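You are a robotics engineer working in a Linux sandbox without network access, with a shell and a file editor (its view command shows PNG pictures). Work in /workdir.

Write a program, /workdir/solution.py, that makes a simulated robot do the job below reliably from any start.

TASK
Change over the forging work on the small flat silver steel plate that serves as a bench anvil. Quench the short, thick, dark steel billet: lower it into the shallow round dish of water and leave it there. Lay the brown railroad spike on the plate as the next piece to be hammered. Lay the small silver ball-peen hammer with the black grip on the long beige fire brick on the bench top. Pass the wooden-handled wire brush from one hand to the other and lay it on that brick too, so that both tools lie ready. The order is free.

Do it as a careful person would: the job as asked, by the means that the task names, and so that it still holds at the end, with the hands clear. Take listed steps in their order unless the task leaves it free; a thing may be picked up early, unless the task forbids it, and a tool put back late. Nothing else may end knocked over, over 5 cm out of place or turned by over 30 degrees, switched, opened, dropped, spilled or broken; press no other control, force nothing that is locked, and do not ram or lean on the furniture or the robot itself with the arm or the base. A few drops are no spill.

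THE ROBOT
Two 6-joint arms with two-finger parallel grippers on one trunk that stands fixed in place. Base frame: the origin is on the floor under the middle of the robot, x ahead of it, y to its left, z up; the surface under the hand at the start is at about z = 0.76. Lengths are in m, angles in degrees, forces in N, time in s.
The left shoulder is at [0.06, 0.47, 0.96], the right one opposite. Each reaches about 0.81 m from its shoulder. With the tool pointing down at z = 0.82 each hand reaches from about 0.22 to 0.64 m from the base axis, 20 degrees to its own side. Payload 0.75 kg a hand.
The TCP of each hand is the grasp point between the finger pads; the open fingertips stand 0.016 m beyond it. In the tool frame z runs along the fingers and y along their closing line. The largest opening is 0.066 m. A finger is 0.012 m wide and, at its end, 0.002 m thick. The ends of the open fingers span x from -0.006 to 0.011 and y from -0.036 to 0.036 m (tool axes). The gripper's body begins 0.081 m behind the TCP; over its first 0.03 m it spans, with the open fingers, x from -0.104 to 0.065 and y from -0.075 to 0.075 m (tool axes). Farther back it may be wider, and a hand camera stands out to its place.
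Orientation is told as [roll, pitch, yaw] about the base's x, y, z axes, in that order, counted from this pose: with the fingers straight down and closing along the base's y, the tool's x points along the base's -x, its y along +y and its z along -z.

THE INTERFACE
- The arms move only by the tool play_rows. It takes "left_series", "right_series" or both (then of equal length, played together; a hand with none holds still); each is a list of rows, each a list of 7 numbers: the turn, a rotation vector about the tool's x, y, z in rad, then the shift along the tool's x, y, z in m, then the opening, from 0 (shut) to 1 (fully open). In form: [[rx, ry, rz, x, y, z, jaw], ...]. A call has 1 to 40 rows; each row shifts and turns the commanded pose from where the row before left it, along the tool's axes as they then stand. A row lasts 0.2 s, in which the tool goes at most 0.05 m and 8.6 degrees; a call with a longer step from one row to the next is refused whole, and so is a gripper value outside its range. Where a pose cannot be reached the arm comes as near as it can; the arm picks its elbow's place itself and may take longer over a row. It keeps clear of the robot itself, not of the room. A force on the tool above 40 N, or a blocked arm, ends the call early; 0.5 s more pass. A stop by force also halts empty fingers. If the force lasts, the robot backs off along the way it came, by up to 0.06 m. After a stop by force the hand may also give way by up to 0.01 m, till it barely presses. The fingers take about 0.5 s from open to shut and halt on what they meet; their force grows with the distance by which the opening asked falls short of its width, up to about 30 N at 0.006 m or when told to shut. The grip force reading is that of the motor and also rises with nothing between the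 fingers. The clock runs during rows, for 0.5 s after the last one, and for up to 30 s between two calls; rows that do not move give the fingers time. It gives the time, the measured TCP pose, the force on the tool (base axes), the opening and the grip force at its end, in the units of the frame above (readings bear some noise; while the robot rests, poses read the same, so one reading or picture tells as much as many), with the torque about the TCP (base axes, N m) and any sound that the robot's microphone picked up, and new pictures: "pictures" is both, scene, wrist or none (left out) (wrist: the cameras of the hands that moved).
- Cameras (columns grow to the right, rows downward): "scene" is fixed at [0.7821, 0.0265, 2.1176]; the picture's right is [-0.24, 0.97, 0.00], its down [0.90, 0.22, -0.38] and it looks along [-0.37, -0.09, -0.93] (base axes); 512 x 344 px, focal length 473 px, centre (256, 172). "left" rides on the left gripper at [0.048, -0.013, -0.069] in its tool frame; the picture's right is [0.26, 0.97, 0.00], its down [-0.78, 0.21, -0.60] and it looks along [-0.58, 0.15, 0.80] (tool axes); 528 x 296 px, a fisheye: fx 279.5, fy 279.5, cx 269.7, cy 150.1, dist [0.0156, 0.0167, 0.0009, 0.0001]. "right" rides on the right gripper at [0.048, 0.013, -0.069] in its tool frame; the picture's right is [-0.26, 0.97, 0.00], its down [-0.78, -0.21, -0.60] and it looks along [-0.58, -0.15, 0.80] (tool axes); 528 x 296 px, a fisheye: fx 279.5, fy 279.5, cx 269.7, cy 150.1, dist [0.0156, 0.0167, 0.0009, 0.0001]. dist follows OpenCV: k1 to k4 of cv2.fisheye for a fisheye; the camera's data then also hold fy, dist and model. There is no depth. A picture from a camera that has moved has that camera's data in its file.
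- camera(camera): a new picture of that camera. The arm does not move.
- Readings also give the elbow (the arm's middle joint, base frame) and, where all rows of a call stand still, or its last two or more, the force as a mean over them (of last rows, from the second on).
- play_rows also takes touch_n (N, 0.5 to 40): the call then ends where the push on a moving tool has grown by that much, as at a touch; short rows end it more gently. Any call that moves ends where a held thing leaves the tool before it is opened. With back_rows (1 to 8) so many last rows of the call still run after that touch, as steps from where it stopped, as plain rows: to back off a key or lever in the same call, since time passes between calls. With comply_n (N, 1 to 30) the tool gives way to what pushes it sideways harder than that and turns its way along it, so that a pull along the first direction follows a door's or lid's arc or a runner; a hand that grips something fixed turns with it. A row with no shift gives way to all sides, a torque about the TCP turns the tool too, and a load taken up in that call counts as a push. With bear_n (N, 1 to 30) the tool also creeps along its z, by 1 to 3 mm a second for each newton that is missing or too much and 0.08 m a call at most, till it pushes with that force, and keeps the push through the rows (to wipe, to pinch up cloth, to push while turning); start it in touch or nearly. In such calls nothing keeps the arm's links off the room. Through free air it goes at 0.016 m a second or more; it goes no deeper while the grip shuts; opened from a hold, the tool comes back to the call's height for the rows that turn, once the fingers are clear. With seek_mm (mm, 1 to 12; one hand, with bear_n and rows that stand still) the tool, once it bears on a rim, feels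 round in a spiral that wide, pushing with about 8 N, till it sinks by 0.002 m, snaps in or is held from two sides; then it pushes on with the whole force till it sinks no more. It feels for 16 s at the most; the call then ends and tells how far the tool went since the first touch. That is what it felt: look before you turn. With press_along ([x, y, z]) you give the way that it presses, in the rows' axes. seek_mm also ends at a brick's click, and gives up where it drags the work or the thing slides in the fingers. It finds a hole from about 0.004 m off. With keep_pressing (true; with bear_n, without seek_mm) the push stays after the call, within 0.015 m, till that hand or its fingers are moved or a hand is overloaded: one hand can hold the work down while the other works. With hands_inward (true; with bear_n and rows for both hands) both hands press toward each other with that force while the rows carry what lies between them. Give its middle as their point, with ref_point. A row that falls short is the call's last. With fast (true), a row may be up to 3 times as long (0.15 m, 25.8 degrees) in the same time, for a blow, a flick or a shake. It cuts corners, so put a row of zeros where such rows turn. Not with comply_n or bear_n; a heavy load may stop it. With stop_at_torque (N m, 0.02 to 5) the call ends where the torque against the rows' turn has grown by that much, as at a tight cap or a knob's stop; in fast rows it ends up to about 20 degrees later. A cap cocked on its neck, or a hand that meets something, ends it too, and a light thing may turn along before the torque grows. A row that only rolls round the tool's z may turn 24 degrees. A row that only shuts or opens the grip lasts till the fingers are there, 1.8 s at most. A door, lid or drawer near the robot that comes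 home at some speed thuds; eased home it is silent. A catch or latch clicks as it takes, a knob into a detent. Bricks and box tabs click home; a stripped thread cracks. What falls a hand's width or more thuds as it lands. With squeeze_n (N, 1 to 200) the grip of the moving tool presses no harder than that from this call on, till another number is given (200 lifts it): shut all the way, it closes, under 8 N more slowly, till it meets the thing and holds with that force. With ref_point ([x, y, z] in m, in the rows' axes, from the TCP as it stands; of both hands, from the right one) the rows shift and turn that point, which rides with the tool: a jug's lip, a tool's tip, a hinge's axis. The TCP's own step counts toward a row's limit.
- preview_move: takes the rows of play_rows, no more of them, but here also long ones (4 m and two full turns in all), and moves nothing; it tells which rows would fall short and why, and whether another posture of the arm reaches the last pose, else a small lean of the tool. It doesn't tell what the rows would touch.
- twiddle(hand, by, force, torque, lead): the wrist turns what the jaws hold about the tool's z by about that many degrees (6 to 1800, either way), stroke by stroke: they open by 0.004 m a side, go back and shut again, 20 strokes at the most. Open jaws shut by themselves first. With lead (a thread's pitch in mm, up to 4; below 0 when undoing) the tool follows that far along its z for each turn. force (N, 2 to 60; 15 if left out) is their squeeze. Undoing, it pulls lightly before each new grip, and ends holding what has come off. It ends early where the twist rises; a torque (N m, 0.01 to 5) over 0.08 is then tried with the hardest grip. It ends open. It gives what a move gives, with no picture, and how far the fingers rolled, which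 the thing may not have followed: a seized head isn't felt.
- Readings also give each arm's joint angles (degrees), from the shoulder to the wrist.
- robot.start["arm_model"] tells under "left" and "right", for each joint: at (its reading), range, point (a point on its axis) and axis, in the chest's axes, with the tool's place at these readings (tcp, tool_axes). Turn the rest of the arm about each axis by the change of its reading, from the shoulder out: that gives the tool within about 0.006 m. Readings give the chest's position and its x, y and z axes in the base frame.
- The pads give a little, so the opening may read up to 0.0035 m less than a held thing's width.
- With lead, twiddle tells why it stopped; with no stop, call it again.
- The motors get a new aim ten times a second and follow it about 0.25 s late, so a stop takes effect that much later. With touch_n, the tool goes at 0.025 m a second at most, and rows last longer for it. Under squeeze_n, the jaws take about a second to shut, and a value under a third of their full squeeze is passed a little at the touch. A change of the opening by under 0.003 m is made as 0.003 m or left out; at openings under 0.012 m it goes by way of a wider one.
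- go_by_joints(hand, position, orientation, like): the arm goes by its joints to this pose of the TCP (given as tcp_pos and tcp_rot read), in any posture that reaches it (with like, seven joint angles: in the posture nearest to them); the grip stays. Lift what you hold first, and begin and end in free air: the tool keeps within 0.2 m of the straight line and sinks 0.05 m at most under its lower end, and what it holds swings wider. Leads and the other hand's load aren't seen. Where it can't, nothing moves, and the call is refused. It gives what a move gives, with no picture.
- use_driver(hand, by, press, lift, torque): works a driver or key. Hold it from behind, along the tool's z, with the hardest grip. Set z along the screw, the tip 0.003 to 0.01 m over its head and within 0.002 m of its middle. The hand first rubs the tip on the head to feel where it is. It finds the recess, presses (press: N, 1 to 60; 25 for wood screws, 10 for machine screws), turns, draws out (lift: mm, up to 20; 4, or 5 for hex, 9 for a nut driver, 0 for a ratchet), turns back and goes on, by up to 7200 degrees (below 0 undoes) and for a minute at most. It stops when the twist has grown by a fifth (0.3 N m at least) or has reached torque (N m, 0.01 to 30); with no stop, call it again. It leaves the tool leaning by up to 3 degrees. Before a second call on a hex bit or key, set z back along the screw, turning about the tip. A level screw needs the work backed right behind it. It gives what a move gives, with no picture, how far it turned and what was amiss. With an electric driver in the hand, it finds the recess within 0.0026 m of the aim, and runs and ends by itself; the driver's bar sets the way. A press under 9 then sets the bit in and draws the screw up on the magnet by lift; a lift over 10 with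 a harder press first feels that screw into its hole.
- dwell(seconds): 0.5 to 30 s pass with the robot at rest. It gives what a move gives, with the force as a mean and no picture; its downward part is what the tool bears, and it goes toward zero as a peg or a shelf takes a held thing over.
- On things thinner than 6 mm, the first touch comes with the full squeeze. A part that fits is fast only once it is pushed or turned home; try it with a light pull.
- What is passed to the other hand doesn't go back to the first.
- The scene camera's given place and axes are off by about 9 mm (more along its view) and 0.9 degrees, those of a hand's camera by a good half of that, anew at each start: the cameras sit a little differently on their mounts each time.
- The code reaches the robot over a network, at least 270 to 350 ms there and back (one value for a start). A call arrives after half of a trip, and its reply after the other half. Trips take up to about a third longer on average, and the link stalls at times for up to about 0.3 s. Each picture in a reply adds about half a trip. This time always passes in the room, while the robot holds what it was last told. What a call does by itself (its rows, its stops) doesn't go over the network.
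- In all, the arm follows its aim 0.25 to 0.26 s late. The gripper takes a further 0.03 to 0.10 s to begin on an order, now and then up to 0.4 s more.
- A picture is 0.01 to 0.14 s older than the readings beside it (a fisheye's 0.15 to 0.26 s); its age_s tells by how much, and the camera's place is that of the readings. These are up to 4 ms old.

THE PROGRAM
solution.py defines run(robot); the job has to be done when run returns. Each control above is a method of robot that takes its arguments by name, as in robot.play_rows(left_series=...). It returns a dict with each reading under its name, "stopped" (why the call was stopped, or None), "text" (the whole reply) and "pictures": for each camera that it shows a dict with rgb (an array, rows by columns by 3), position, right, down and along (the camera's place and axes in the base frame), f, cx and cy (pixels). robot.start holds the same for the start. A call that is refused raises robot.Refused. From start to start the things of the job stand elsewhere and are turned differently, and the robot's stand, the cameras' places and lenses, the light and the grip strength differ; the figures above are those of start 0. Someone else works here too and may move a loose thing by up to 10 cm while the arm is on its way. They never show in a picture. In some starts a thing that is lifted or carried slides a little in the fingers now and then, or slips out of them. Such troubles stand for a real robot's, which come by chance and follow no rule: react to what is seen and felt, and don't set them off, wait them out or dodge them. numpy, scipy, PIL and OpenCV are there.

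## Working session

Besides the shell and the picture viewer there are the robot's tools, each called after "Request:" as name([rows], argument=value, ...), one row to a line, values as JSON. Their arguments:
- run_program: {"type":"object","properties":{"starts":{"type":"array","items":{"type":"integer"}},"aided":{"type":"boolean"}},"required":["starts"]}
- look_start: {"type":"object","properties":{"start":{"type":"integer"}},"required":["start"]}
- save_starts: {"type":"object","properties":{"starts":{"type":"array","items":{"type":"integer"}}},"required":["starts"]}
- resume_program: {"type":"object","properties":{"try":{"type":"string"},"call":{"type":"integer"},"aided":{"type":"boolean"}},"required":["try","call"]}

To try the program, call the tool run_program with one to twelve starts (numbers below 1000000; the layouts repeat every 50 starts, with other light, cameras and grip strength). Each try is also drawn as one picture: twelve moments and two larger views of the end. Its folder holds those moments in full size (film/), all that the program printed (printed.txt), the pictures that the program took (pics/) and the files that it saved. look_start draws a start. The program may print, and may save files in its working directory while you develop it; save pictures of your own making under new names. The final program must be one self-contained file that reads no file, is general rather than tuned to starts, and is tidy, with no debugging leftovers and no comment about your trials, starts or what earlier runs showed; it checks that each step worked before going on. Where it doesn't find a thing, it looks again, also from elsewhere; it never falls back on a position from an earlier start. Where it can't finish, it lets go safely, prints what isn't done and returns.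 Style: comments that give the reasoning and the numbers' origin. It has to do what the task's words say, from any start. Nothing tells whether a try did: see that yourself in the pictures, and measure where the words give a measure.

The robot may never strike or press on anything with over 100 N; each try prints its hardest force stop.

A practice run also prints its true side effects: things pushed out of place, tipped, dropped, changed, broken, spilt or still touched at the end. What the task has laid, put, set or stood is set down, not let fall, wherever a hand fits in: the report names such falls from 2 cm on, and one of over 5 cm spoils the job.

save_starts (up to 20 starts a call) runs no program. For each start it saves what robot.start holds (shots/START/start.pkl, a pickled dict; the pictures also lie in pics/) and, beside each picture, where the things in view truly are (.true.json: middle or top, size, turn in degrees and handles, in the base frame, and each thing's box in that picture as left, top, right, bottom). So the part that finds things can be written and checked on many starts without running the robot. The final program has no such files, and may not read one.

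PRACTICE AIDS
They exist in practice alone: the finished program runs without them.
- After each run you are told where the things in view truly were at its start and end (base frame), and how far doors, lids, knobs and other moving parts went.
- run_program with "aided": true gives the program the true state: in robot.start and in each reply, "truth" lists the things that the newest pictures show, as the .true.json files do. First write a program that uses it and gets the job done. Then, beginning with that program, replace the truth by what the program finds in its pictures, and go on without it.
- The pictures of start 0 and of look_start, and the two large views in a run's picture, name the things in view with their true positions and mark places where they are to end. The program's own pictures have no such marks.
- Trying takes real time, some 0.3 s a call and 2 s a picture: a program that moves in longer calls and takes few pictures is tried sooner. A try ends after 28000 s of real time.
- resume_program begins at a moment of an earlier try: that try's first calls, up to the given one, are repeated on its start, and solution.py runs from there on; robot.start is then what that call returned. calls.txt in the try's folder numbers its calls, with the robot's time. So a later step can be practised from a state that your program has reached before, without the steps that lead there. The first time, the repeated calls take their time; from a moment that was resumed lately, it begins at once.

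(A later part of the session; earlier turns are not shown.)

```bash
cd /workdir/dev; cat parts/p8_job.py
```

```text
# ----------------------------------------------------------------------- job

DETOUR = 7  # cost of first moving a thing to where it is easier to take
TRIES = 7   # for each thing


class Job:
    def __init__(self, robot):
        self.cell = Cell(robot)
        self.map, self.plan = self.cell.map, Planner(self.cell)
        self.left, self.right = self.cell.arms
        self.calibrated = set()
        self.laid = set()     # things that were set down on their goals and not touched since
        self.relayed = set()  # things that were set down within easier reach and not lost since
        self.passed = False   # whether the brush has gone from the left hand to the right

    # ---- moving

    def travel(self, arm, target, opening=None, descend=True):
        """Up if need be, across clear of everything while the jaws get ready, and down to a pose."""
        height = self.plan.safe_height(arm, target)
        if height > arm.pose()[2] + 3 * MM:
            arm.move(arm.goal + pose_at(z=max(height - arm.goal[2], 0)), GENTLE if arm.load else STEADY)
            arm.settle(8 * MM)
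        arm.opening = opening or arm.opening
        arm.move(target + pose_at(z=max(height - target[2], 0)), STEADY if arm.load else BRISK)
        if descend and height > target[2]:
            arm.move(target, GENTLE)

    def park(self, arm):
        if np.linalg.norm((arm.goal - arm.rest_pose)[:3]) > 0.02:
            self.travel(arm, arm.rest_pose, FULL_OPEN)

    # ---- looking

    def look_from(self, arm, point, yaw, distance):
        """The hand camera's picture of a point, as a list; empty if the arm can't get a view of it."""
        self.park(self.cell.other(arm))
        pose = self.plan.viewpoint(arm, point, yaw, distance)
        if pose is None:
            return []
        self.travel(arm, pose, FULL_OPEN)
        return self.cell.views(arm.hand)

    def calibrate(self, arm):
        """Three views of the things from different sides give the arm's joint offsets."""
        if arm not in self.calibrated and self.map.shapes:
            spots = np.array([self.map[name][:3] for name in self.map.shapes])
            own = spots[np.argsort(np.linalg.norm(spots - arm.chain.shoulder, axis=1))[:4]]
            point = (own.mean(0) + spots.mean(0)) / 2
            for swing in (-45, 0, 45):
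                self.cell.refine(self.look_from(arm, point, arm.chain.bearing(point) + swing * DEG, 0.34))
            self.calibrated.add(arm)

    def look_for(self, name, spot):
        """Look for a thing round a spot with the nearer hand's camera; tells whether it was found."""
        arm, point = self.left if spot[1] > 0 else self.right, np.r_[spot[:2], BENCH_Z]
        self.calibrate(arm)
        views = self.look_from(arm, point, arm.chain.bearing(point), 0.3)
        found = bool(views) and self.cell.search(name, views, point[:2] + square(SHIFT))
        self.cell.refine(views)
        return found

    def survey(self):
        """With the hands out of the way, find everything; what is missing is looked for from close by."""
        self.cell.take_stock(self.cell.views("scene"))
        for name in sorted(self.cell.expected - set(self.map.shapes)):
            if not self.look_for(name, self.map[name]):
                self.cell.expected.remove(name)

    def find(self, name):
        """Comb the bench for a thing that the survey hasn't shown."""
        spots = [(x, y) for y in (0.36, 0.12, -0.12, -0.36) for x in (0.33, 0.56)]
        if name not in self.map.shapes and not any(self.look_for(name, spot) for spot in spots):
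            raise Trouble(f"the {name} isn't to be seen")

    # ---- taking

    def choose(self, name):
        """(arm, grip, room, places): how to take a thing, and where to if not straight to its goal."""
        shape = self.map.shapes[name]
        arms = [self.right] if name == "brush" and self.passed else self.cell.arms
        if name == "brush" and not self.passed:
            cost, *pick = self.plan.best_pass(self.left, self.right)
            worker = self.left
        else:
            cost, *pick = self.plan.best_pick(name, arms, self.plan.goal_places(name, shape))
            worker = min(arms, key=lambda arm: np.linalg.norm(self.map[GOALS[name]][:3] - arm.chain.shoulder))
        if cost == np.inf or (cost > DETOUR and name not in self.relayed):
            places = self.plan.free_places(name, shape, worker.chain.shoulder * [1, 0.6, 1] + [0.3, 0, 0], worker)
            detour, *relay = self.plan.best_pick(name, arms, places)
            if detour + DETOUR < cost:
                return *relay, places
        if cost == np.inf:
            raise Trouble(f"no way was found to take the {name}")
        return *pick, None

    def approach(self, arm, name, grip, room, excused):
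        """Bring the open fingers to just above a thing; gives the look that didn't show it in place, if any."""
        shape, pose = self.map.shapes[name], self.map[name]
        middle = to_base(pose, np.array([grip[0] / 2, 0, shape.top]))
        views = self.look_from(arm, middle, pose[3] + grip[3], 0.14 + 0.85 * shape.radius)
        if views and not self.cell.still_there(name, views) and "whole" not in excused:
            return "whole"
        self.cell.refine(views)
        # Line up with the fingertips 5 mm over the thing; going on down, the arm's lag stays the same.
        above = compose(self.map[name], grip) + pose_at(z=shape.top - shape.tips + 5 * MM)
        self.travel(arm, above, shape.width + 2 * room)
        arm.settle(2 * MM)
        if "last" not in excused and not self.cell.still_there(name, self.cell.views(arm.hand)):
            return "last"
        return None

    def pick(self, name):
        """Take a thing; gives the arm that holds it and the places that it was taken for.

        If it doesn't show where it is expected, it is sought anew. If it hasn't moved after all, that
        look was spoilt by the hand's shadow or by glare, and doesn't count the next time.
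        """
        excused = set()
        for _ in range(5):
            arm, grip, room, places = self.choose(name)
            self.calibrate(arm)
            planned = self.map[name]
            amiss = self.approach(arm, name, grip, room, excused)
            if not amiss:
                self.grasp(arm, name, grip)
                return arm, places
            self.park(arm)
            self.survey()
            self.find(name)
            excused = excused | {amiss} if self.cell.has_stayed(name, planned) else set()
        raise Trouble(f"the {name} doesn't lie still")

    def grasp(self, arm, name, grip):
        shape, pose = self.map.shapes[name], self.map[name]
        self.laid.discard(name)
        arm.engaged = True
        arm.move(compose(pose, grip), GENTLE / 2)
        if arm.settle(2 * MM) > 6 * MM:
            raise Trouble(f"the fingers don't get round the {name}")
        arm.set_jaws(0)
        if abs(arm.width() - shape.width) > 4 * MM:
            raise Trouble(f"the fingers haven't closed on the {name}")
        # The pads have centred and squared the thing; the rest of the grip is as the hand got to it.
        reached = relative(pose, arm.pose())
        arm.load = Load(name, shape, pose_at(reached[0], 0, reached[2], grip[3], *reached[4:]))
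        self.cell.forget(name)
        self.cell.expected.discard(name)
        self.relayed.discard(name)

    # ---- passing on and setting down

    def bring(self, arm, places):
        """Carry the load to above the best of the places; gives that place."""
        place = self.plan.best_place(arm, arm.load, arm.load_pose(), places)[1]
        if place is None:
            raise Trouble(f"there is no place for the {arm.load.name} within reach")
        self.travel(arm, compose(place, arm.load.grip) + pose_at(z=0.02), descend=False)
        return place

    def set_down(self, arm, place, floor, highest=0.018):
        """Let go only once the load is felt to rest, and at about the height of that floor."""
        load, hand = arm.load, compose(place, arm.load.grip)
        arm.move(hand + pose_at(z=0.02), GENTLE)
        arm.settle(2.5 * MM)
        if not -0.012 < arm.land(hand[2]) < highest:
            raise Trouble(f"the {load.name} doesn't come to rest on the {floor}")
        pose = arm.load_pose()
        self.cell.note(load.name, load.shape, pose_at(*pose[:2], BENCH_Z + FLOORS[floor], pose[3]))
        arm.withdraw()

    def deliver(self, arm):
        """Lay the load on its goal, which may be moved while the hand is on its way."""
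        name, shape, _ = arm.load
        holder, second_look = GOALS[name], False
        for _ in range(4):
            planned = self.map[holder]
            place = self.bring(arm, self.plan.goal_places(name, shape))
            views = self.cell.views(arm.hand, "scene")
            if self.cell.still_there(holder, views) or second_look:
                self.cell.refine(views)
                self.set_down(arm, compose(self.map[holder], relative(planned, place)), holder)
                self.laid.add(name)
                return
            self.travel(arm, self.plan.stand_off(arm, planned[:3]), descend=False)
            self.cell.take_stock(self.cell.views("scene"))
            if holder not in self.map.shapes:
                break
            second_look = self.cell.has_stayed(holder, planned)
        raise Trouble(f"the {holder} isn't where it was")

    def hand_over(self, giver, taker):
        """Pass the brush in the air: the giver lets go only once the taker's fingers are felt to hold it."""
        name, shape, held = giver.load
        giver.move(compose(self.bring(giver, self.plan.passing_places(shape, held)), held), GENTLE)
        giver.settle(3 * MM)
        x, facing = max(PASS_GRIPS, key=lambda other: abs(other[0] - held[0]))
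        grip = grip_pose(shape, x, facing, PASS_LEAN)
        self.travel(taker, compose(compose(giver.load_pose(), grip), pose_at(-0.03, 0, 0.11, pitch=-10 * DEG)))
        self.cell.check_load(giver, self.cell.views(taker.hand, "scene", show_load=True))
        taker.opening, taker.engaged = shape.width + 3 * JAW_ROOM, True
        for height, step in ((0.03, GENTLE), (0, GENTLE / 2)):
            taker.move(compose(giver.load_pose(), grip) + pose_at(z=height), step)
            taker.settle(2 * MM)
        taker.set_jaws(0)
        if abs(taker.width() - shape.width) > 4 * MM:
            raise Trouble("the second hand hasn't closed on the brush")
        reached = relative(giver.load_pose(), taker.pose())
        taker.load, giver.load = Load(name, shape, pose_at(reached[0], 0, reached[2], facing, *reached[4:])), None
        giver.set_jaws(shape.width + 3 * JAW_ROOM)
        self.passed = True
        giver.move(compose(giver.goal, pose_at(z=0.09)), GENTLE)
        giver.engaged = False
        self.park(giver)

    def transfer(self, name):
        if name == "brush":
            self.calibrate(self.right)
        arm, places = self.pick(name)
        if places:
            self.set_down(arm, self.bring(arm, places), "bench")
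            self.relayed.add(name)
        elif name == "brush" and not self.passed:
            self.hand_over(arm, self.right)
            self.deliver(self.right)
        else:
            self.deliver(arm)

    def clear_hands(self):
        """Empty hands rise, a load left over from trouble is set down on the bare bench, and both arms park."""
        for arm in sorted(self.cell.arms, key=lambda arm: bool(arm.load)):
            if arm.load:
                places = self.plan.free_places(arm.load.name, arm.load.shape, arm.pose(), arm)
                self.set_down(arm, self.bring(arm, places), "bench", highest=np.inf)
            elif arm.engaged:
                arm.withdraw()
            self.park(arm)

    # ---- the whole

    def in_place(self, name):
        """Whether a thing was set down on its goal and is seen to lie well within it."""
        if name not in self.laid or name not in self.map.shapes:
            return False
        shape, pose = self.map.shapes[name], self.map[name]
        points = shape.footprint(pose)[:, :3] if name == "billet" else [pose[:3], shape.centre(pose)]
        return self.cell.depth_in(GOALS[name], points) > 6 * MM

    def next_step(self, tries):
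        things = self.cell.things()
        plate_taken = "billet" in things and self.cell.beneath(*things["billet"]) == "plate"
        return next((name for name in GOALS if not self.in_place(name) and tries[name] < TRIES
                     and not (name == "spike" and plate_taken)), None)

    def let_go(self):
        """At the very end: a load that has found no place is lowered where it is, and the hands go clear."""
        for arm in self.cell.arms:
            with suppress(Trouble, self.cell.robot.Refused):
                if arm.load:
                    arm.land(arm.pose()[2] + BENCH_Z - arm.load_pose()[2])
            with suppress(Trouble, self.cell.robot.Refused):
                if arm.load or arm.engaged:
                    arm.withdraw()
                self.park(arm)

    def run(self):
        """Look, do the next open step, and look again, till all is seen in place or the tries are spent."""
        tries = dict.fromkeys(GOALS, 0)
        for _ in range(TRIES * len(GOALS) + 5):
            try:
                self.clear_hands()
                self.survey()
                name = self.next_step(tries)
                if name is None:
                    break
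                tries[name] += 1
                self.find(GOALS[name])
                self.find(name)
                if name in self.laid:  # it seems amiss from afar: look closely before taking it up again
                    self.look_for(name, self.map[name])
                if not self.in_place(name):
                    self.transfer(name)
            except (Trouble, self.cell.robot.Refused) as trouble:
                print(f"Trouble: {trouble}.")
        self.let_go()
        for name in GOALS:
            if not self.in_place(name):
                print(f"Not done: the {name} isn't seen to lie on the {GOALS[name]}.")


def run(robot):
    Job(robot).run()
```

```bash
cd /workdir/dev; cat parts/p3_view.py parts/p4_align.py; cat dbg.py; cat ed.py; cat show.py; cat replay.py; cat common.py
```

```text
# ------------------------------------------------------------------ pictures

def sample(image, pixels):
    """Bilinear values of an image at an array of pixel positions; 0 outside it."""
    flat = pixels.reshape(-1, 2).astype(np.float32)
    padded = np.vstack([flat, np.zeros((-len(flat) % 512, 2), np.float32)]).reshape(-1, 512, 2)
    values = cv2.remap(image, padded, None, cv2.INTER_LINEAR)
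    return values.reshape(-1, *image.shape[2:])[:len(flat)].reshape(*pixels.shape[:-1], *image.shape[2:])


def slopes(image, blur):
    """Gradient (d/dcolumn, d/drow), scaled so that a sharp step of height h reads about h."""
    smooth = cv2.GaussianBlur(image, (0, 0), blur)
    scale = 2.5 * np.hypot(blur, 0.8) / 8
    return np.dstack([cv2.Sobel(smooth, -1, 1, 0, scale=scale), cv2.Sobel(smooth, -1, 0, 1, scale=scale)])


def edge_votes(slope, normals, sign):
    """From -1 to 1: how well the gradients agree with an edge that has these outward normals.

    Steps well over 0.12 (12 % in brightness) all count alike, so that a hard shadow edge
    doesn't outweigh the fainter true edge beside it, while stains count for little.
    """
    across = slope[..., 0] * normals[..., 0] + slope[..., 1] * normals[..., 1]
    along = slope[..., 0] * normals[..., 1] - slope[..., 1] * normals[..., 0]
    power = across ** 2 + along ** 2 + 0.12 ** 2
    return np.where(sign, -across * np.abs(across), across ** 2 - along ** 2) / power


class View:
    """One picture, its lens, and which of its pixels show the bench rather than the robot."""

    def __init__(self, picture):
        self.picture = picture
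        self.position = np.array(picture["position"], float)
        self.axes = Rotation.from_matrix(np.array([picture[k] for k in ("right", "down", "along")]).T).as_matrix()
        # Logarithms make the steps at edges independent of exposure and colour cast.
        red, green, blue = np.moveaxis(np.log(picture["rgb"].astype(np.float32) + 12), -1, 0)
        light = (red + green + blue) / 3
        self.channels = {LIGHT: light, WARM: light + 1.7 * (red - blue)}
        self.colours = np.dstack([light, red - blue, green - (red + blue) / 2])
        self.clear = np.zeros(light.shape, np.float32)
        self.clear[3:-3, 3:-3] = 1

    def project(self, points, position, axes):
        """Pixels of base-frame points; position and axes may be stacks of camera poses."""
        lens = self.picture
        x, y, z = np.moveaxis((points - position[..., None, :]) @ axes, -1, 0)
        if "dist" in lens:
            radius = np.hypot(x, y) + 1e-9
            angle = np.arctan2(radius, z)
            scale = angle * np.polyval([*lens["dist"][::-1], 1], angle ** 2) / radius
        else:
            scale = 1 / np.maximum(z, 1e-3)
        return np.stack([lens["cx"] + lens["f"] * x * scale, lens["cy"] + lens.get("fy", lens["f"]) * y * scale], -1)

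    def project_edges(self, points, tangents, position, axes):
        """Pixels of edge points, and the unit normals there (outward, for faces seen from above)."""
        pixels = self.project(points, position, axes)
        ahead = self.project(points + tangents * MM, position, axes) - pixels
        ahead /= np.linalg.norm(ahead, axis=-1, keepdims=True) + 1e-9
        return pixels, np.stack([-ahead[..., 1], ahead[..., 0]], -1)

    def hide_polygon(self, pixels):
        polygon = [np.clip(pixels, -4000, 4000).astype(np.int32)]
        cv2.fillPoly(self.clear, polygon, 0)
        cv2.polylines(self.clear, polygon, True, 0, 8)

    def hide_balls(self, balls):
        centres = self.project(balls[:, :3], self.position, self.axes)
        sines = np.minimum(balls[:, 3] / np.linalg.norm(balls[:, :3] - self.position, axis=1), 1)
        for (column, row), radius in zip(centres, self.picture["f"] * np.arcsin(sines)):
            cv2.circle(self.clear, (round(column), round(row)), int(radius) + 1, 0, -1)

    def without(self, points):
        """A copy in which the edges through these points don't count."""
        view = copy(self)
        view.clear = self.clear.copy()
        view.hide_balls(np.c_[points, np.full(len(points), 3 * MM)])
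        return view

    def shows(self, points):
        return sample(self.clear, self.project(points, self.position, self.axes)) > 0.99

    def balance_colours(self):
        """Count colours from that of the bench, which fills most of the working area."""
        grid = np.stack(np.meshgrid(np.arange(0.25, 0.66, 0.01), np.arange(-0.45, 0.45, 0.01), BENCH_Z), -1)
        grid = grid.reshape(-1, 3)
        pixels = self.project(grid[self.shows(grid)], self.position, self.axes)
        self.colours -= np.median(sample(self.colours, pixels) if len(pixels) > 50 else self.colours[::9, 9], axis=0)

    def likeness(self, pixels, colour):
        """From 0 to 1: how much pixels look like a colour. Lightness counts little, for the shadows."""
        misfit = (((sample(self.colours, pixels) - colour) / np.float32([0.4, 0.12, 0.06])) ** 2).sum(-1)
        return 1 / (1 + misfit ** 2)


def sweep(views, shape, frame, low, high, swing=np.pi):
    """The best place of a shape on the xy plane of a frame: between two corners, turned by `swing` at most.

    The pictures are redrawn as a map of the plane of each outline, where the outline has its true
    size wherever it lies; all places and turns are then tried. An edge counts as far as the colour
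    4 mm inside it is right. Gives the share of the outline that was found, and the pose.
    """
    cell, bins = 2 * MM, 32
    pad = int(shape.radius / cell) + 2
    rows, cols = (round((b - a) / cell) + 1 for a, b in zip(low, high))
    x, y = np.meshgrid(*(a + cell * np.arange(-pad, n + pad) for a, n in zip(low, (rows, cols))), indexing="ij")
    directions = np.arange(bins) * 2 * np.pi / bins
    normals = np.stack([np.cos(directions), np.sin(directions)], -1).astype(np.float32)
    maps = []
    for o in shape.outlines:
        plane = to_base(frame, np.dstack([x, y, np.full_like(x, o.points[0, 2])]))
        total, seen_by = np.zeros((bins, *x.shape), np.float32), 0
        for view in views:
            pixels = view.project(plane, view.position, view.axes)
            slope = slopes(sample(cv2.GaussianBlur(view.channels[o.channel], (0, 0), 0.6), pixels), 0.8)
            like = cv2.blur(view.likeness(pixels, o.colour), (2, 2))
            clear = cv2.erode(sample(view.clear, pixels), np.ones((3, 3)))
            for layer, normal in zip(total, normals):
                votes = edge_votes(slope, normal[::-1], o.sign)
                layer += np.minimum(votes, votes * np.roll(like, np.round(2 * normal).astype(int), (0, 1))) * clear
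            seen_by = seen_by + clear
        maps.append(total / np.maximum(seen_by, 1))
    best, pose, swing = -np.inf, None, min(swing, shape.period / 2)
    for yaw in np.arange(-swing, swing + 1e-6, 2.5 * DEG):
        total, rot = np.zeros((rows, cols), np.float32), turn(UP * yaw)[:2]
        for o, votes in zip(shape.outlines, maps):
            cells = np.round(o.points @ rot.T / cell).astype(int) + pad
            facing = np.round((np.arctan2(o.normals[:, 1], o.normals[:, 0]) + yaw) * bins / 2 / np.pi)
            for (i, j), k in zip(cells, facing.astype(int) % bins):
                total += votes[k, i:i + rows, j:j + cols]
        i, j = np.unravel_index(total.argmax(), total.shape)
        if total[i, j] > best:
            best, pose = total[i, j], pose_at(low[0] + i * cell, low[1] + j * cell, 0, yaw)
    return best / len(shape.points), compose(frame, pose)


class EdgeFit:
    """Fits a model's edges to a picture.

    `edges(ys)` gives the pixels and outward normals of the model's edge points for a stack of
    parameter vectors; the parameters have mean 0 and the covariance `prior` before the fit.
    """

    def __init__(self, view, edges, channel, sign, prior):
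        self.view, self.edges, self.channel, self.sign, self.prior = view, edges, channel, sign, prior
        self.y = np.zeros(len(prior))
        self.information = np.zeros_like(prior)

    def slopes(self, blur):
        return {channel: slopes(image, blur) for channel, image in self.view.channels.items()}

    def read(self, fields, pixels):
        return np.where((self.channel == LIGHT)[:, None], sample(fields[LIGHT], pixels), sample(fields[WARM], pixels))

    def search(self):
        """Random search over the prior, from a blurred picture to a sharp one."""
        random = np.random.default_rng(0)
        root = np.linalg.cholesky(self.prior)

        def draw(count):
            return random.normal(size=(count, len(root))) @ root.T

        reach = np.median(np.linalg.norm(self.edges(draw(40))[0] - self.edges(self.y[None])[0], axis=-1))
        ys = draw(int(np.clip(100 * reach, 300, 3000))) * 1.2
        for blur in (4, 3, 2.2, 1.6, 1.2, 1):
            if blur > max(reach / 2, 1.2):
                continue
            fields, score = self.slopes(blur), []
            for part in np.array_split(ys, len(ys) // 300 + 1):
                pixels, normals = self.edges(part)
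                votes = edge_votes(self.read(fields, pixels), normals, self.sign)
                score.append(((votes - 0.1) * sample(self.view.clear, pixels)).sum(1))
            # Among equally good fits the one nearer the prior's middle wins.
            score = np.concatenate(score) - 0.3 * (np.linalg.solve(root, ys.T) ** 2).sum(0)
            best = ys[np.argsort(-score)[:20]]
            ys = np.vstack([best, np.repeat(best, 20, axis=0) + draw(400) * min(0.5, 1.3 * blur / reach)])
        self.y = best[0]

    def refine(self, use=True):
        """Gauss-Newton on the distances to the nearest edges; notes which points found one."""
        fields, steps = self.slopes(0.8), np.sqrt(np.diag(self.prior)) * 0.01
        prior_information = np.linalg.inv(self.prior)
        for window in (3.5, 3, 2.5, 2, 2):
            pixels, normals = self.edges(np.vstack([self.y, self.y + np.diag(steps)]))
            jacobian = ((pixels[1:] - pixels[0]) * normals[0]).sum(-1).T / steps
            offsets = np.arange(-window, window + 0.1, 0.25)
            line = pixels[0] + offsets[:, None, None] * normals[0]
            slope = self.read(fields, line)
            rise = -(slope * normals[0]).sum(-1)
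            strength = np.where(self.sign, rise, np.abs(rise))
            peak = np.zeros(strength.shape, bool)
            peak[1:-1] = (strength[1:-1] > strength[:-2]) & (strength[1:-1] >= strength[2:])
            votes = np.maximum(edge_votes(slope, normals[0], self.sign), 0) * peak
            nearest = (votes / (1 + (offsets[:, None] / window) ** 2)).argmax(0)
            miss = offsets[nearest]
            self.visible = sample(self.view.clear, line).min(0) > 0.99
            self.votes = votes[nearest, np.arange(len(miss))] * self.visible / (1 + (miss / 1.5) ** 4)
            # Neighbouring points err alike, so each counts as if it were good to 1.2 px only.
            weight = self.votes * use / 1.2 ** 2
            self.information = jacobian.T @ (jacobian * weight[:, None])
            self.y = self.y + np.linalg.solve(self.information + prior_information,
                                              jacobian.T @ (weight * miss) - prior_information @ self.y)


# Corners of the open finger on the tool's +y side as the hand camera sees it (tool axes, mm):
# far end of the outer edge, the two corners of the tip, far end of the inner edge.
FINGER = np.array([(18.3, 54.5, -30), (8.8, 34.5, 16), (-1, 33, 16), (-18.4, 38, -30)]) * MM
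MOUNT_SPREAD = np.array([0.4 * DEG] * 3 + [4 * MM, 4 * MM, 5 * MM])  # "a good half" of 9 mm and 0.9 degrees


def finger_edges():
    shares = (np.linspace(0.15, 0.97, 24), np.linspace(0.2, 0.8, 8), np.linspace(0.03, 1.2, 24))
    points = np.vstack([a + np.outer(t, b - a) for a, b, t in zip(FINGER, FINGER[1:], shares)])
    tangents = np.vstack([[(b - a) / np.linalg.norm(b - a)] * len(t) for a, b, t in zip(FINGER, FINGER[1:], shares)])
    return np.vstack([points, points * [1, -1, 1]]), np.vstack([tangents, tangents * [-1, 1, -1]])


class Map:
    """Where the things are, and how far the arms and cameras are from what they report.

    The arms' readings are off by several degrees, which offsets at the six joints explain well.
    One Kalman filter holds those offsets, the cameras' mounts and the things' poses,
    so every picture of known things also sharpens the hand-eye calibration.
    """

    def __init__(self, start):
        self.chains = {hand: Chain(start, hand) for hand in HANDS}
        self.slots, spreads = {}, []
        blocks = {"scene": [0.8 * DEG] * 3 + [10 * MM, 10 * MM, 16 * MM]}
        for hand in HANDS:
            blocks[hand, "joints"] = np.array([1.5, 1.2, 1.2, 3, 3, 3.5]) * DEG
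            blocks[hand, "shift"] = [8 * MM] * 3
            blocks[hand, "mount"] = MOUNT_SPREAD
        blocks.update({name: [1.0] * 6 for name in SHAPES})
        for key, spread in blocks.items():
            self.slots[key] = slice(len(spreads), len(spreads) + len(spread))
            spreads += list(spread)
        self.x, self.cov = np.zeros(len(spreads)), np.diag(np.square(spreads))
        self.shapes = {}   # how each thing lies, for those whose place is known
        self.mounts = {}   # nominal pose of each hand camera in its tool frame
        for hand in HANDS:
            view, (tcp, tool) = View(start["pictures"][hand]), read_pose(start, hand)
            self.mounts[hand] = (view.position - tcp) @ tool, tool.T @ view.axes
            # The joint offsets turn the tool by degrees but move its TCP by millimetres only.
            q = self.chains[hand].read(start)
            slope = self.jacobian(lambda x: self.tool_pose(hand, q, x)[0])
            self.absorb(slope, np.eye(3) * (3 * MM) ** 2, np.zeros(3), np.zeros((3, 3)))

    def __getitem__(self, key):
        return self.x[self.slots[key]].copy()

    def jacobian(self, function):
        middle = function(self.x)
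        return np.array([(function(self.x + step) - middle) / 1e-5 for step in np.eye(len(self.x)) * 1e-5]).T

    def absorb(self, slope, noise, y, after):
        """Take in that y = slope (x - self.x) + noise came out as y, with the covariance `after`."""
        before = slope @ self.cov @ slope.T + noise
        gain = np.linalg.solve(before, slope @ self.cov).T
        self.x = self.x + gain @ y
        self.cov = self.cov - gain @ (before - after) @ gain.T
        self.cov = (self.cov + self.cov.T) / 2

    def tool_pose(self, hand, q, x=None):
        """True TCP and tool axes at the joint readings q."""
        x = self.x if x is None else x
        tcp, tool, _, _ = self.chains[hand].forward(q + x[self.slots[hand, "joints"]])
        return tcp + x[self.slots[hand, "shift"]], tool

    def mount(self, hand, error):
        position, axes = self.mounts[hand]
        return position + error[..., 3:], turn(error[..., :3]) @ axes

    def camera_pose(self, view, x):
        if view.name == "scene":
            error = x[self.slots["scene"]]
            return view.told[0] + error[3:], turn(error[:3]) @ view.told[1]
        tcp, tool = self.tool_pose(view.name, self.chains[view.name].read(view.reply), x)
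        position, axes = self.mount(view.name, x[self.slots[view.name, "mount"]])
        return tcp + tool @ position, tool @ axes

    def fit_mount(self, reply, hand):
        """Find the camera's place on its hand from the dark, fully open fingers in its picture."""
        view, (points, tangents) = View(reply["pictures"][hand]), finger_edges()
        view.channels[LIGHT] *= -1
        slot = self.slots[hand, "mount"]
        fit = EdgeFit(view, lambda ys: view.project_edges(points, tangents, *self.mount(hand, self.x[slot] + ys)),
                      np.full(len(points), LIGHT), np.ones(len(points)), self.cov[slot, slot].copy())
        fit.search()
        fit.refine()
        support = fit.votes.sum() / max(fit.visible.sum(), 1)
        if support > 0.5:
            after = np.linalg.inv(fit.information / 2 + np.linalg.inv(fit.prior))
            self.absorb(np.eye(len(self.x))[slot], 0, fit.y, after)
        return support

    def hand_pose(self, reply, hand):
        tcp, tool = self.tool_pose(hand, self.chains[hand].read(reply))
        return pose_of(tcp, tool * TOOL)

    def arm_balls(self, reply, hand):
        return np.vstack([hand_balls(self.hand_pose(reply, hand), reply[hand + "_grip_width"]),
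                          self.chains[hand].link_balls(self.chains[hand].read(reply))])

    def view(self, reply, name):
        """A picture of a reply, with its camera's calibrated pose and the robot masked out."""
        view = View(reply["pictures"][name])
        view.name, view.reply, view.told = name, reply, (view.position, view.axes)
        view.position, view.axes = self.camera_pose(view, self.x)
        for hand in HANDS:
            if hand == name:
                self.hide_fingers(view, reply[hand + "_grip_width"])
            else:
                view.hide_balls(self.arm_balls(reply, hand))
        return view

    def hide_fingers(self, view, width):
        outer, tip, heel, inner = FINGER - [0, (FULL_OPEN - width) / 2, 0]
        # Once the jaws leave their stop, the fingers' bosses rise over the outer edge, up to the tips' level.
        outer = tip + 1.5 * (outer - tip) if width > 0.06 else tip + [0, 0.3, 0]
        corners = np.array([outer, tip, heel, heel + 1.8 * (inner - heel), (-0.03, 0.2, -0.09), (0.03, 0.2, -0.06)])
        rim = np.vstack([np.linspace(a, b, 12) for a, b in zip(corners, np.roll(corners, -1, axis=0))])
        for side in (1, -1):
            view.hide_polygon(view.project(rim * [1, side, 1], *self.mount(view.name, self[view.name, "mount"])))

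    def put(self, name, shape, pose, spread, view=None):
        """Start a thing's estimate afresh; found in `view`, it shares that camera's error too."""
        slot = self.slots[name]
        self.x[slot], self.shapes[name] = pose, shape
        link = np.eye(len(self.x))
        link[slot] = 0
        if view is not None:
            middle = to_base(pose, UP * shape.top)
            ray = (middle - view.position) @ view.axes

            def foot(x):
                position, axes = self.camera_pose(view, x)
                down = axes @ ray
                hit = position + down * (middle[2] - position[2]) / down[2]
                return pose_at(*hit[:2], yaw=turn_between(view.axes, axes)[2])

            link[slot] = self.jacobian(foot)
        self.cov = link @ self.cov @ link.T
        self.loosen(name, spread)

    def loosen(self, name, spread):
        """Add doubt about a thing's pose; each row of `spread` is one way in which it may be off."""
        self.cov[self.slots[name], self.slots[name]] += spread.T @ spread

    def fit(self, view, names):
        """Fit the named things and the camera to a picture together; nothing is kept yet."""
        shapes, poses = [self.shapes[name] for name in names], np.array([self[name] for name in names])
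        owner, channel, sign, *colour = np.vstack([[(i, o.channel, o.sign, *o.colour)] * len(o.points)
                                                   for i, shape in enumerate(shapes) for o in shape.outlines]).T

        def edges(ys, inset=0):
            points, tangents = [], []
            for shape, pose in zip(shapes, np.swapaxes(poses + ys[:, 6:].reshape(len(ys), -1, 6), 0, 1)):
                axes = np.swapaxes(axes_of(pose), 1, 2)
                points.append((shape.points - inset * shape.normals) @ axes + pose[:, None, :3])
                tangents.append(np.cross(UP, shape.normals) @ axes)
            return view.project_edges(np.hstack(points), np.hstack(tangents),
                                      view.position + ys[:, 3:6], turn(ys[:, :3]) @ view.axes)

        def seen(x):
            position, axes = self.camera_pose(view, x)
            return np.concatenate([turn_between(view.axes, axes), position, *(x[self.slots[n]] for n in names)])

        # What the filter's model leaves out: sag and play in the arm, and the outlines' own errors.
        slack = [0.01 * DEG] * 3 + [0.1 * MM] * 3 if view.name == "scene" else [0.25 * DEG] * 3 + [1.2 * MM] * 3
        slack += [0.8 * MM, 0.8 * MM, 0.5 * MM, 0.4 * DEG, 0.2 * DEG, 0.2 * DEG] * len(names)
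        slope, noise = self.jacobian(seen), np.diag(np.square(slack))
        fit = EdgeFit(view, edges, channel, sign, slope @ self.cov @ slope.T + noise)
        fit.search()
        fit.refine()
        votes = fit.votes * view.likeness(edges(fit.y[None], 4 * MM)[0][0], np.transpose(colour))
        fit.slope, fit.noise, fit.owner = slope, noise, np.array(names)[owner.astype(int)]
        fit.support = {n: votes[fit.owner == n].sum() / max(fit.visible[fit.owner == n].sum(), 10) for n in names}
        return fit

    def keep(self, fit, names):
        """Update the filter from a fit, with the edges of the named things only."""
        fit.refine(np.isin(fit.owner, names))
        self.absorb(fit.slope, fit.noise, fit.y, np.linalg.inv(fit.information + np.linalg.inv(fit.prior)))
        fit.view.position, fit.view.axes = self.camera_pose(fit.view, self.x)


import pickle as _pk, time as _time, traceback as _tb
np.set_printoptions(suppress=True, linewidth=220, precision=1)
_N={'brick':'large fire brick','dish':'flux dish','plate':'steel plate','billet':'steel billet','brush':'wire brush','spike':'railroad spike','hammer':'ball-peen hammer'}
_S={}
def _p(P): return None if P is None else '['+' '.join(f'{v:.0f}' for v in np.r_[P[:3]*1000,np.degrees(P[3:])])+']'
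def _f(a):
    if isinstance(a,Arm): return a.hand
    if isinstance(a,np.ndarray) and a.shape==(6,): return _p(a)
    if isinstance(a,(float,np.floating)): return f'{a:.3g}'
    if isinstance(a,Load): return f'Load({a.name},{_p(a.grip)})'
    if isinstance(a,View): return a.name
    if isinstance(a,Shape): return 'shape%d'%[k for v in SHAPES.values() for k,s in enumerate(v) if s is a][0]
    if isinstance(a,(list,tuple)): return '('+','.join(map(_f,a))+')' if len(a)<8 else f'<{len(a)}>'
    return str(a)[:40].replace('\n','')
def _say(*a): _S['trace'].append(f"{len(_S['log'])-1:3d} t{_S['log'][-1][1].get('t',0):.0f} "+' '.join(map(str,a)))
def _trace(cls,name,before=False):
    fn=getattr(cls,name)
    def w(self,*a,**k):
        if before: _say('>',name,*map(_f,a))
        r=fn(self,*a,**k)
        if not before: _say(' ',name,*map(_f,a),'->',_f(r))
        return r
    setattr(cls,name,w)
for _n in ('survey','transfer','grasp','deliver','hand_over','look_for','set_down'): _trace(Job,_n,True)
for _c,_n in ((Planner,'best_pick'),(Planner,'best_pass'),(Arm,'land'),(Planner,'stand_off')): _trace(_c,_n)
_st=Cell.still_there; _sw=sweep
def sweep(*a): r=_sw(*a); _S['sw0']=_S.get('sw'); _S['sw']=r; return r
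def _still(self,name,views):
    k=self.map[name]; r=_st(self,name,views); f,p=_S['sw0']; g,q=_S['sw']; sh=self.share_shown(views,self.map.shapes[name],p)
    _S['still'].append((name,[v.name for v in views],f,g,sh,r))
    if not r or f/max(sh,.01)<CONVINCING[name]*.7: _say('  still',name,_f(views),r,f'found {f:.2f} rival {g:.2f} share {sh:.2f}',_p(k),_p(q))
    return r
Cell.still_there=_still
_se=Cell.search
def _search(self,name,views,area):
    r=_se(self,name,views,area); _say('  search',name,_f(views),r,*((_f(self.map.shapes[name]),_p(self.map[name])) if r else ()),'last %.2f'%_S['sw'][0]); return r
Cell.search=_search
_cl=Cell.check_load
def _check(self,arm,views):
    g=arm.load.grip; _cl(self,arm,views); _say('  check_load',_p(g),_p(arm.load.grip))
Cell.check_load=_check
class _Proxy:
    def __init__(s,robot): s.r=robot; s.start=robot.start; s.Refused=robot.Refused
    def __getattr__(s,n):
        fn=getattr(s.r,n)
        def w(**k):
            r=fn(**k); j=_S.get('job'); q={**r,'args':k}
            if j and r.get('pictures'): q['state']=(j.map.x.copy(),{n:_f(v) for n,v in j.map.shapes.items()},{a.hand:a.load and (a.load.name,a.load.grip) for a in j.cell.arms})
            if j: q['goal']={a.hand:a.goal.copy() for a in j.cell.arms}
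            _S['log'].append((n,q))
            if r.get('stopped') and 'as was asked' not in r['stopped']: _say('STOP',r['stopped'])
            for key in r:
                if 'sound' in key or 'heard' in key: _say('SOUND',r[key])
            if j and r.get('truth'):
                for a in j.cell.arms:
                    for t in r['truth']:
                        if a.load and t['name']==_N[a.load.name]:
                            P=a.load_pose(); _say('    held',a.hand,a.load.name,_p(P),'true',t['centre'],t['yaw'],t['tilt'],t['foot_top_z'],'w',a.width())
            return r
        return w
_print=print
def print(*a): _say('PRINT',*a); _print(*a)
def run(robot):
    _S.update(log=[('start',robot.start)],trace=[],still=[]); t0=_time.time()
    try:
        _S['job']=j=Job(_Proxy(robot)); j.run()
    except Exception: _say(_tb.format_exc()); raise
    finally:
        import resource; _say('cpu',round(_time.process_time()),'wall',round(_time.time()-t0),'MB',resource.getrusage(resource.RUSAGE_SELF).ru_maxrss//1024)
        _pk.dump(_S['log'],open('log.pkl','wb')); _pk.dump(_S['still'],open('still.pkl','wb')); open('trace.txt','w').write('\n'.join(_S['trace'])+'\n')
def sub(p,a,b,n=1):
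    p='/workdir/dev/'+p; s=open(p).read(); assert s.count(a)>=1,(p,a); assert n!=1 or s.count(a)==1,(p,a,s.count(a)); open(p,'w').write(s.replace(a,b))
def cut(p,a,b,new):
    p='/workdir/dev/'+p; s=open(p).read(); i=s.index(a); j=s.index(b,i) if b else len(s); open(p,'w').write(s[:i]+new+s[j:])
P1,P2,P3,P4,P5,P6,P7,P8=['parts/'+n+'.py' for n in 'p1_geometry p2_shapes p3_view p4_align p5_arm p6_cell p7_plan p8_job'.split()]
import sys,pickle,cv2; sys.path.insert(0,'/workdir/dev')
from sheet import sheet
L=pickle.load(open(sys.argv[1]+'/log.pkl','rb'))
ims=[];lab=[]
for a in sys.argv[4:]:
    i=int(a.rstrip('lrs')); P=L[i][1]['pictures']
    for c,p in P.items():
        if a[-1].isdigit() or c[0]==a[-1]: ims.append(p['rgb'][...,::-1].copy()); lab.append(f'{i}{c[0]}')
sheet(ims,'/workdir/dev/a.png',cols=int(sys.argv[2]),scale=float(sys.argv[3]),labels=lab)
from common import *
def cell_at(L,i):
    """A Cell whose map state is that logged at picture call i."""
    class R: start=L[0][1]
    c=Cell(R); c.unused_cameras=set(); c.expected=set(SHAPES)
    r={}
    for m,q in L[:i+1]: r={**r,**q}
    x,shapes,loads=L[i][1]['state']
    c.map.x=x.copy(); c.map.shapes={n:SHAPES[n][int(v[5:])] for n,v in shapes.items()}
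    c.reply=r
    for a in c.arms:
        l=loads[a.hand]
        if l: a.load=Load(l[0],SHAPES[l[0]][0],l[1])
    return c
def view_at(L,i,c=None,show_load=False):
    c=c or cell_at(L,i)
    class R:
        @staticmethod
        def camera(camera): return L[i][1]
    c.robot=R
    return c,c.views(list(L[i][1]['pictures'])[0],show_load=show_load)[0]
def overlay(c,v,scale=2,names=None,poses=None):
    im=v.picture['rgb'][...,::-1].copy(); im=cv2.resize(im,None,fx=scale,fy=scale,interpolation=cv2.INTER_CUBIC)
    m=cv2.resize(v.clear,None,fx=scale,fy=scale)<.5; im[m]=im[m]//4*3+[60,0,0]
    items=[(s,c.map[n],(0,255,0)) for n,s in c.map.shapes.items() if not names or n in names]+(poses or [])
    for s,p,col in items:
        for q in v.project(to_base(p,s.points[::2]),v.position,v.axes):
            if np.isfinite(q).all() and abs(q).max()<3000: cv2.circle(im,(int((q[0]+.5)*scale),int((q[1]+.5)*scale)),1,col,-1)
    return im
import sys; sys.path.insert(0,'/workdir/dev')
import build; open('/workdir/dev/sol.py','w').write(build.text())
from sol import *
import pickle,glob,time
from truth import truth,start
from sheet import sheet
np.set_printoptions(legacy="1.25",precision=1,suppress=True,linewidth=220)
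NAMES={'brick':'large fire brick','dish':'flux dish','plate':'steel plate','billet':'steel billet','brush':'wire brush','spike':'railroad spike','hammer':'ball-peen hammer'}
def tpose(T,n):
    if isinstance(T,list): T={t['name']:t for t in T}
    t=T.get(NAMES[n])
    if t is None: return None
    a=np.radians(t['yaw']); p=np.array(t['centre'][:2]); v=np.array([-np.sin(a),np.cos(a)])
    if n=='spike': p=p-0.0073*v
    if n=='hammer': p=p+0.0125*v; a+=np.pi
    return pose_at(*p,t['foot_top_z'][0] if n!='hammer' else t['centre'][2]-.01,a)
def load(d): return pickle.load(open(d+'/log.pkl','rb'))
def draw(view,fit):
    im=view.picture['rgb'][...,::-1].copy(); im=cv2.resize(im,None,fx=2,fy=2,interpolation=cv2.INTER_CUBIC)
    m=cv2.resize(view.clear,None,fx=2,fy=2)<.5; im[m]=im[m]//2+[40,0,0]
    P=fit.edges(fit.y[None])[0][0]
    for p,vo,vi in zip(P,fit.votes,fit.visible):
        if vi: cv2.circle(im,(int(p[0]*2+1),int(p[1]*2+1)),1,(0,255,0) if vo>.3 else (0,0,255),-1)
    return im
```

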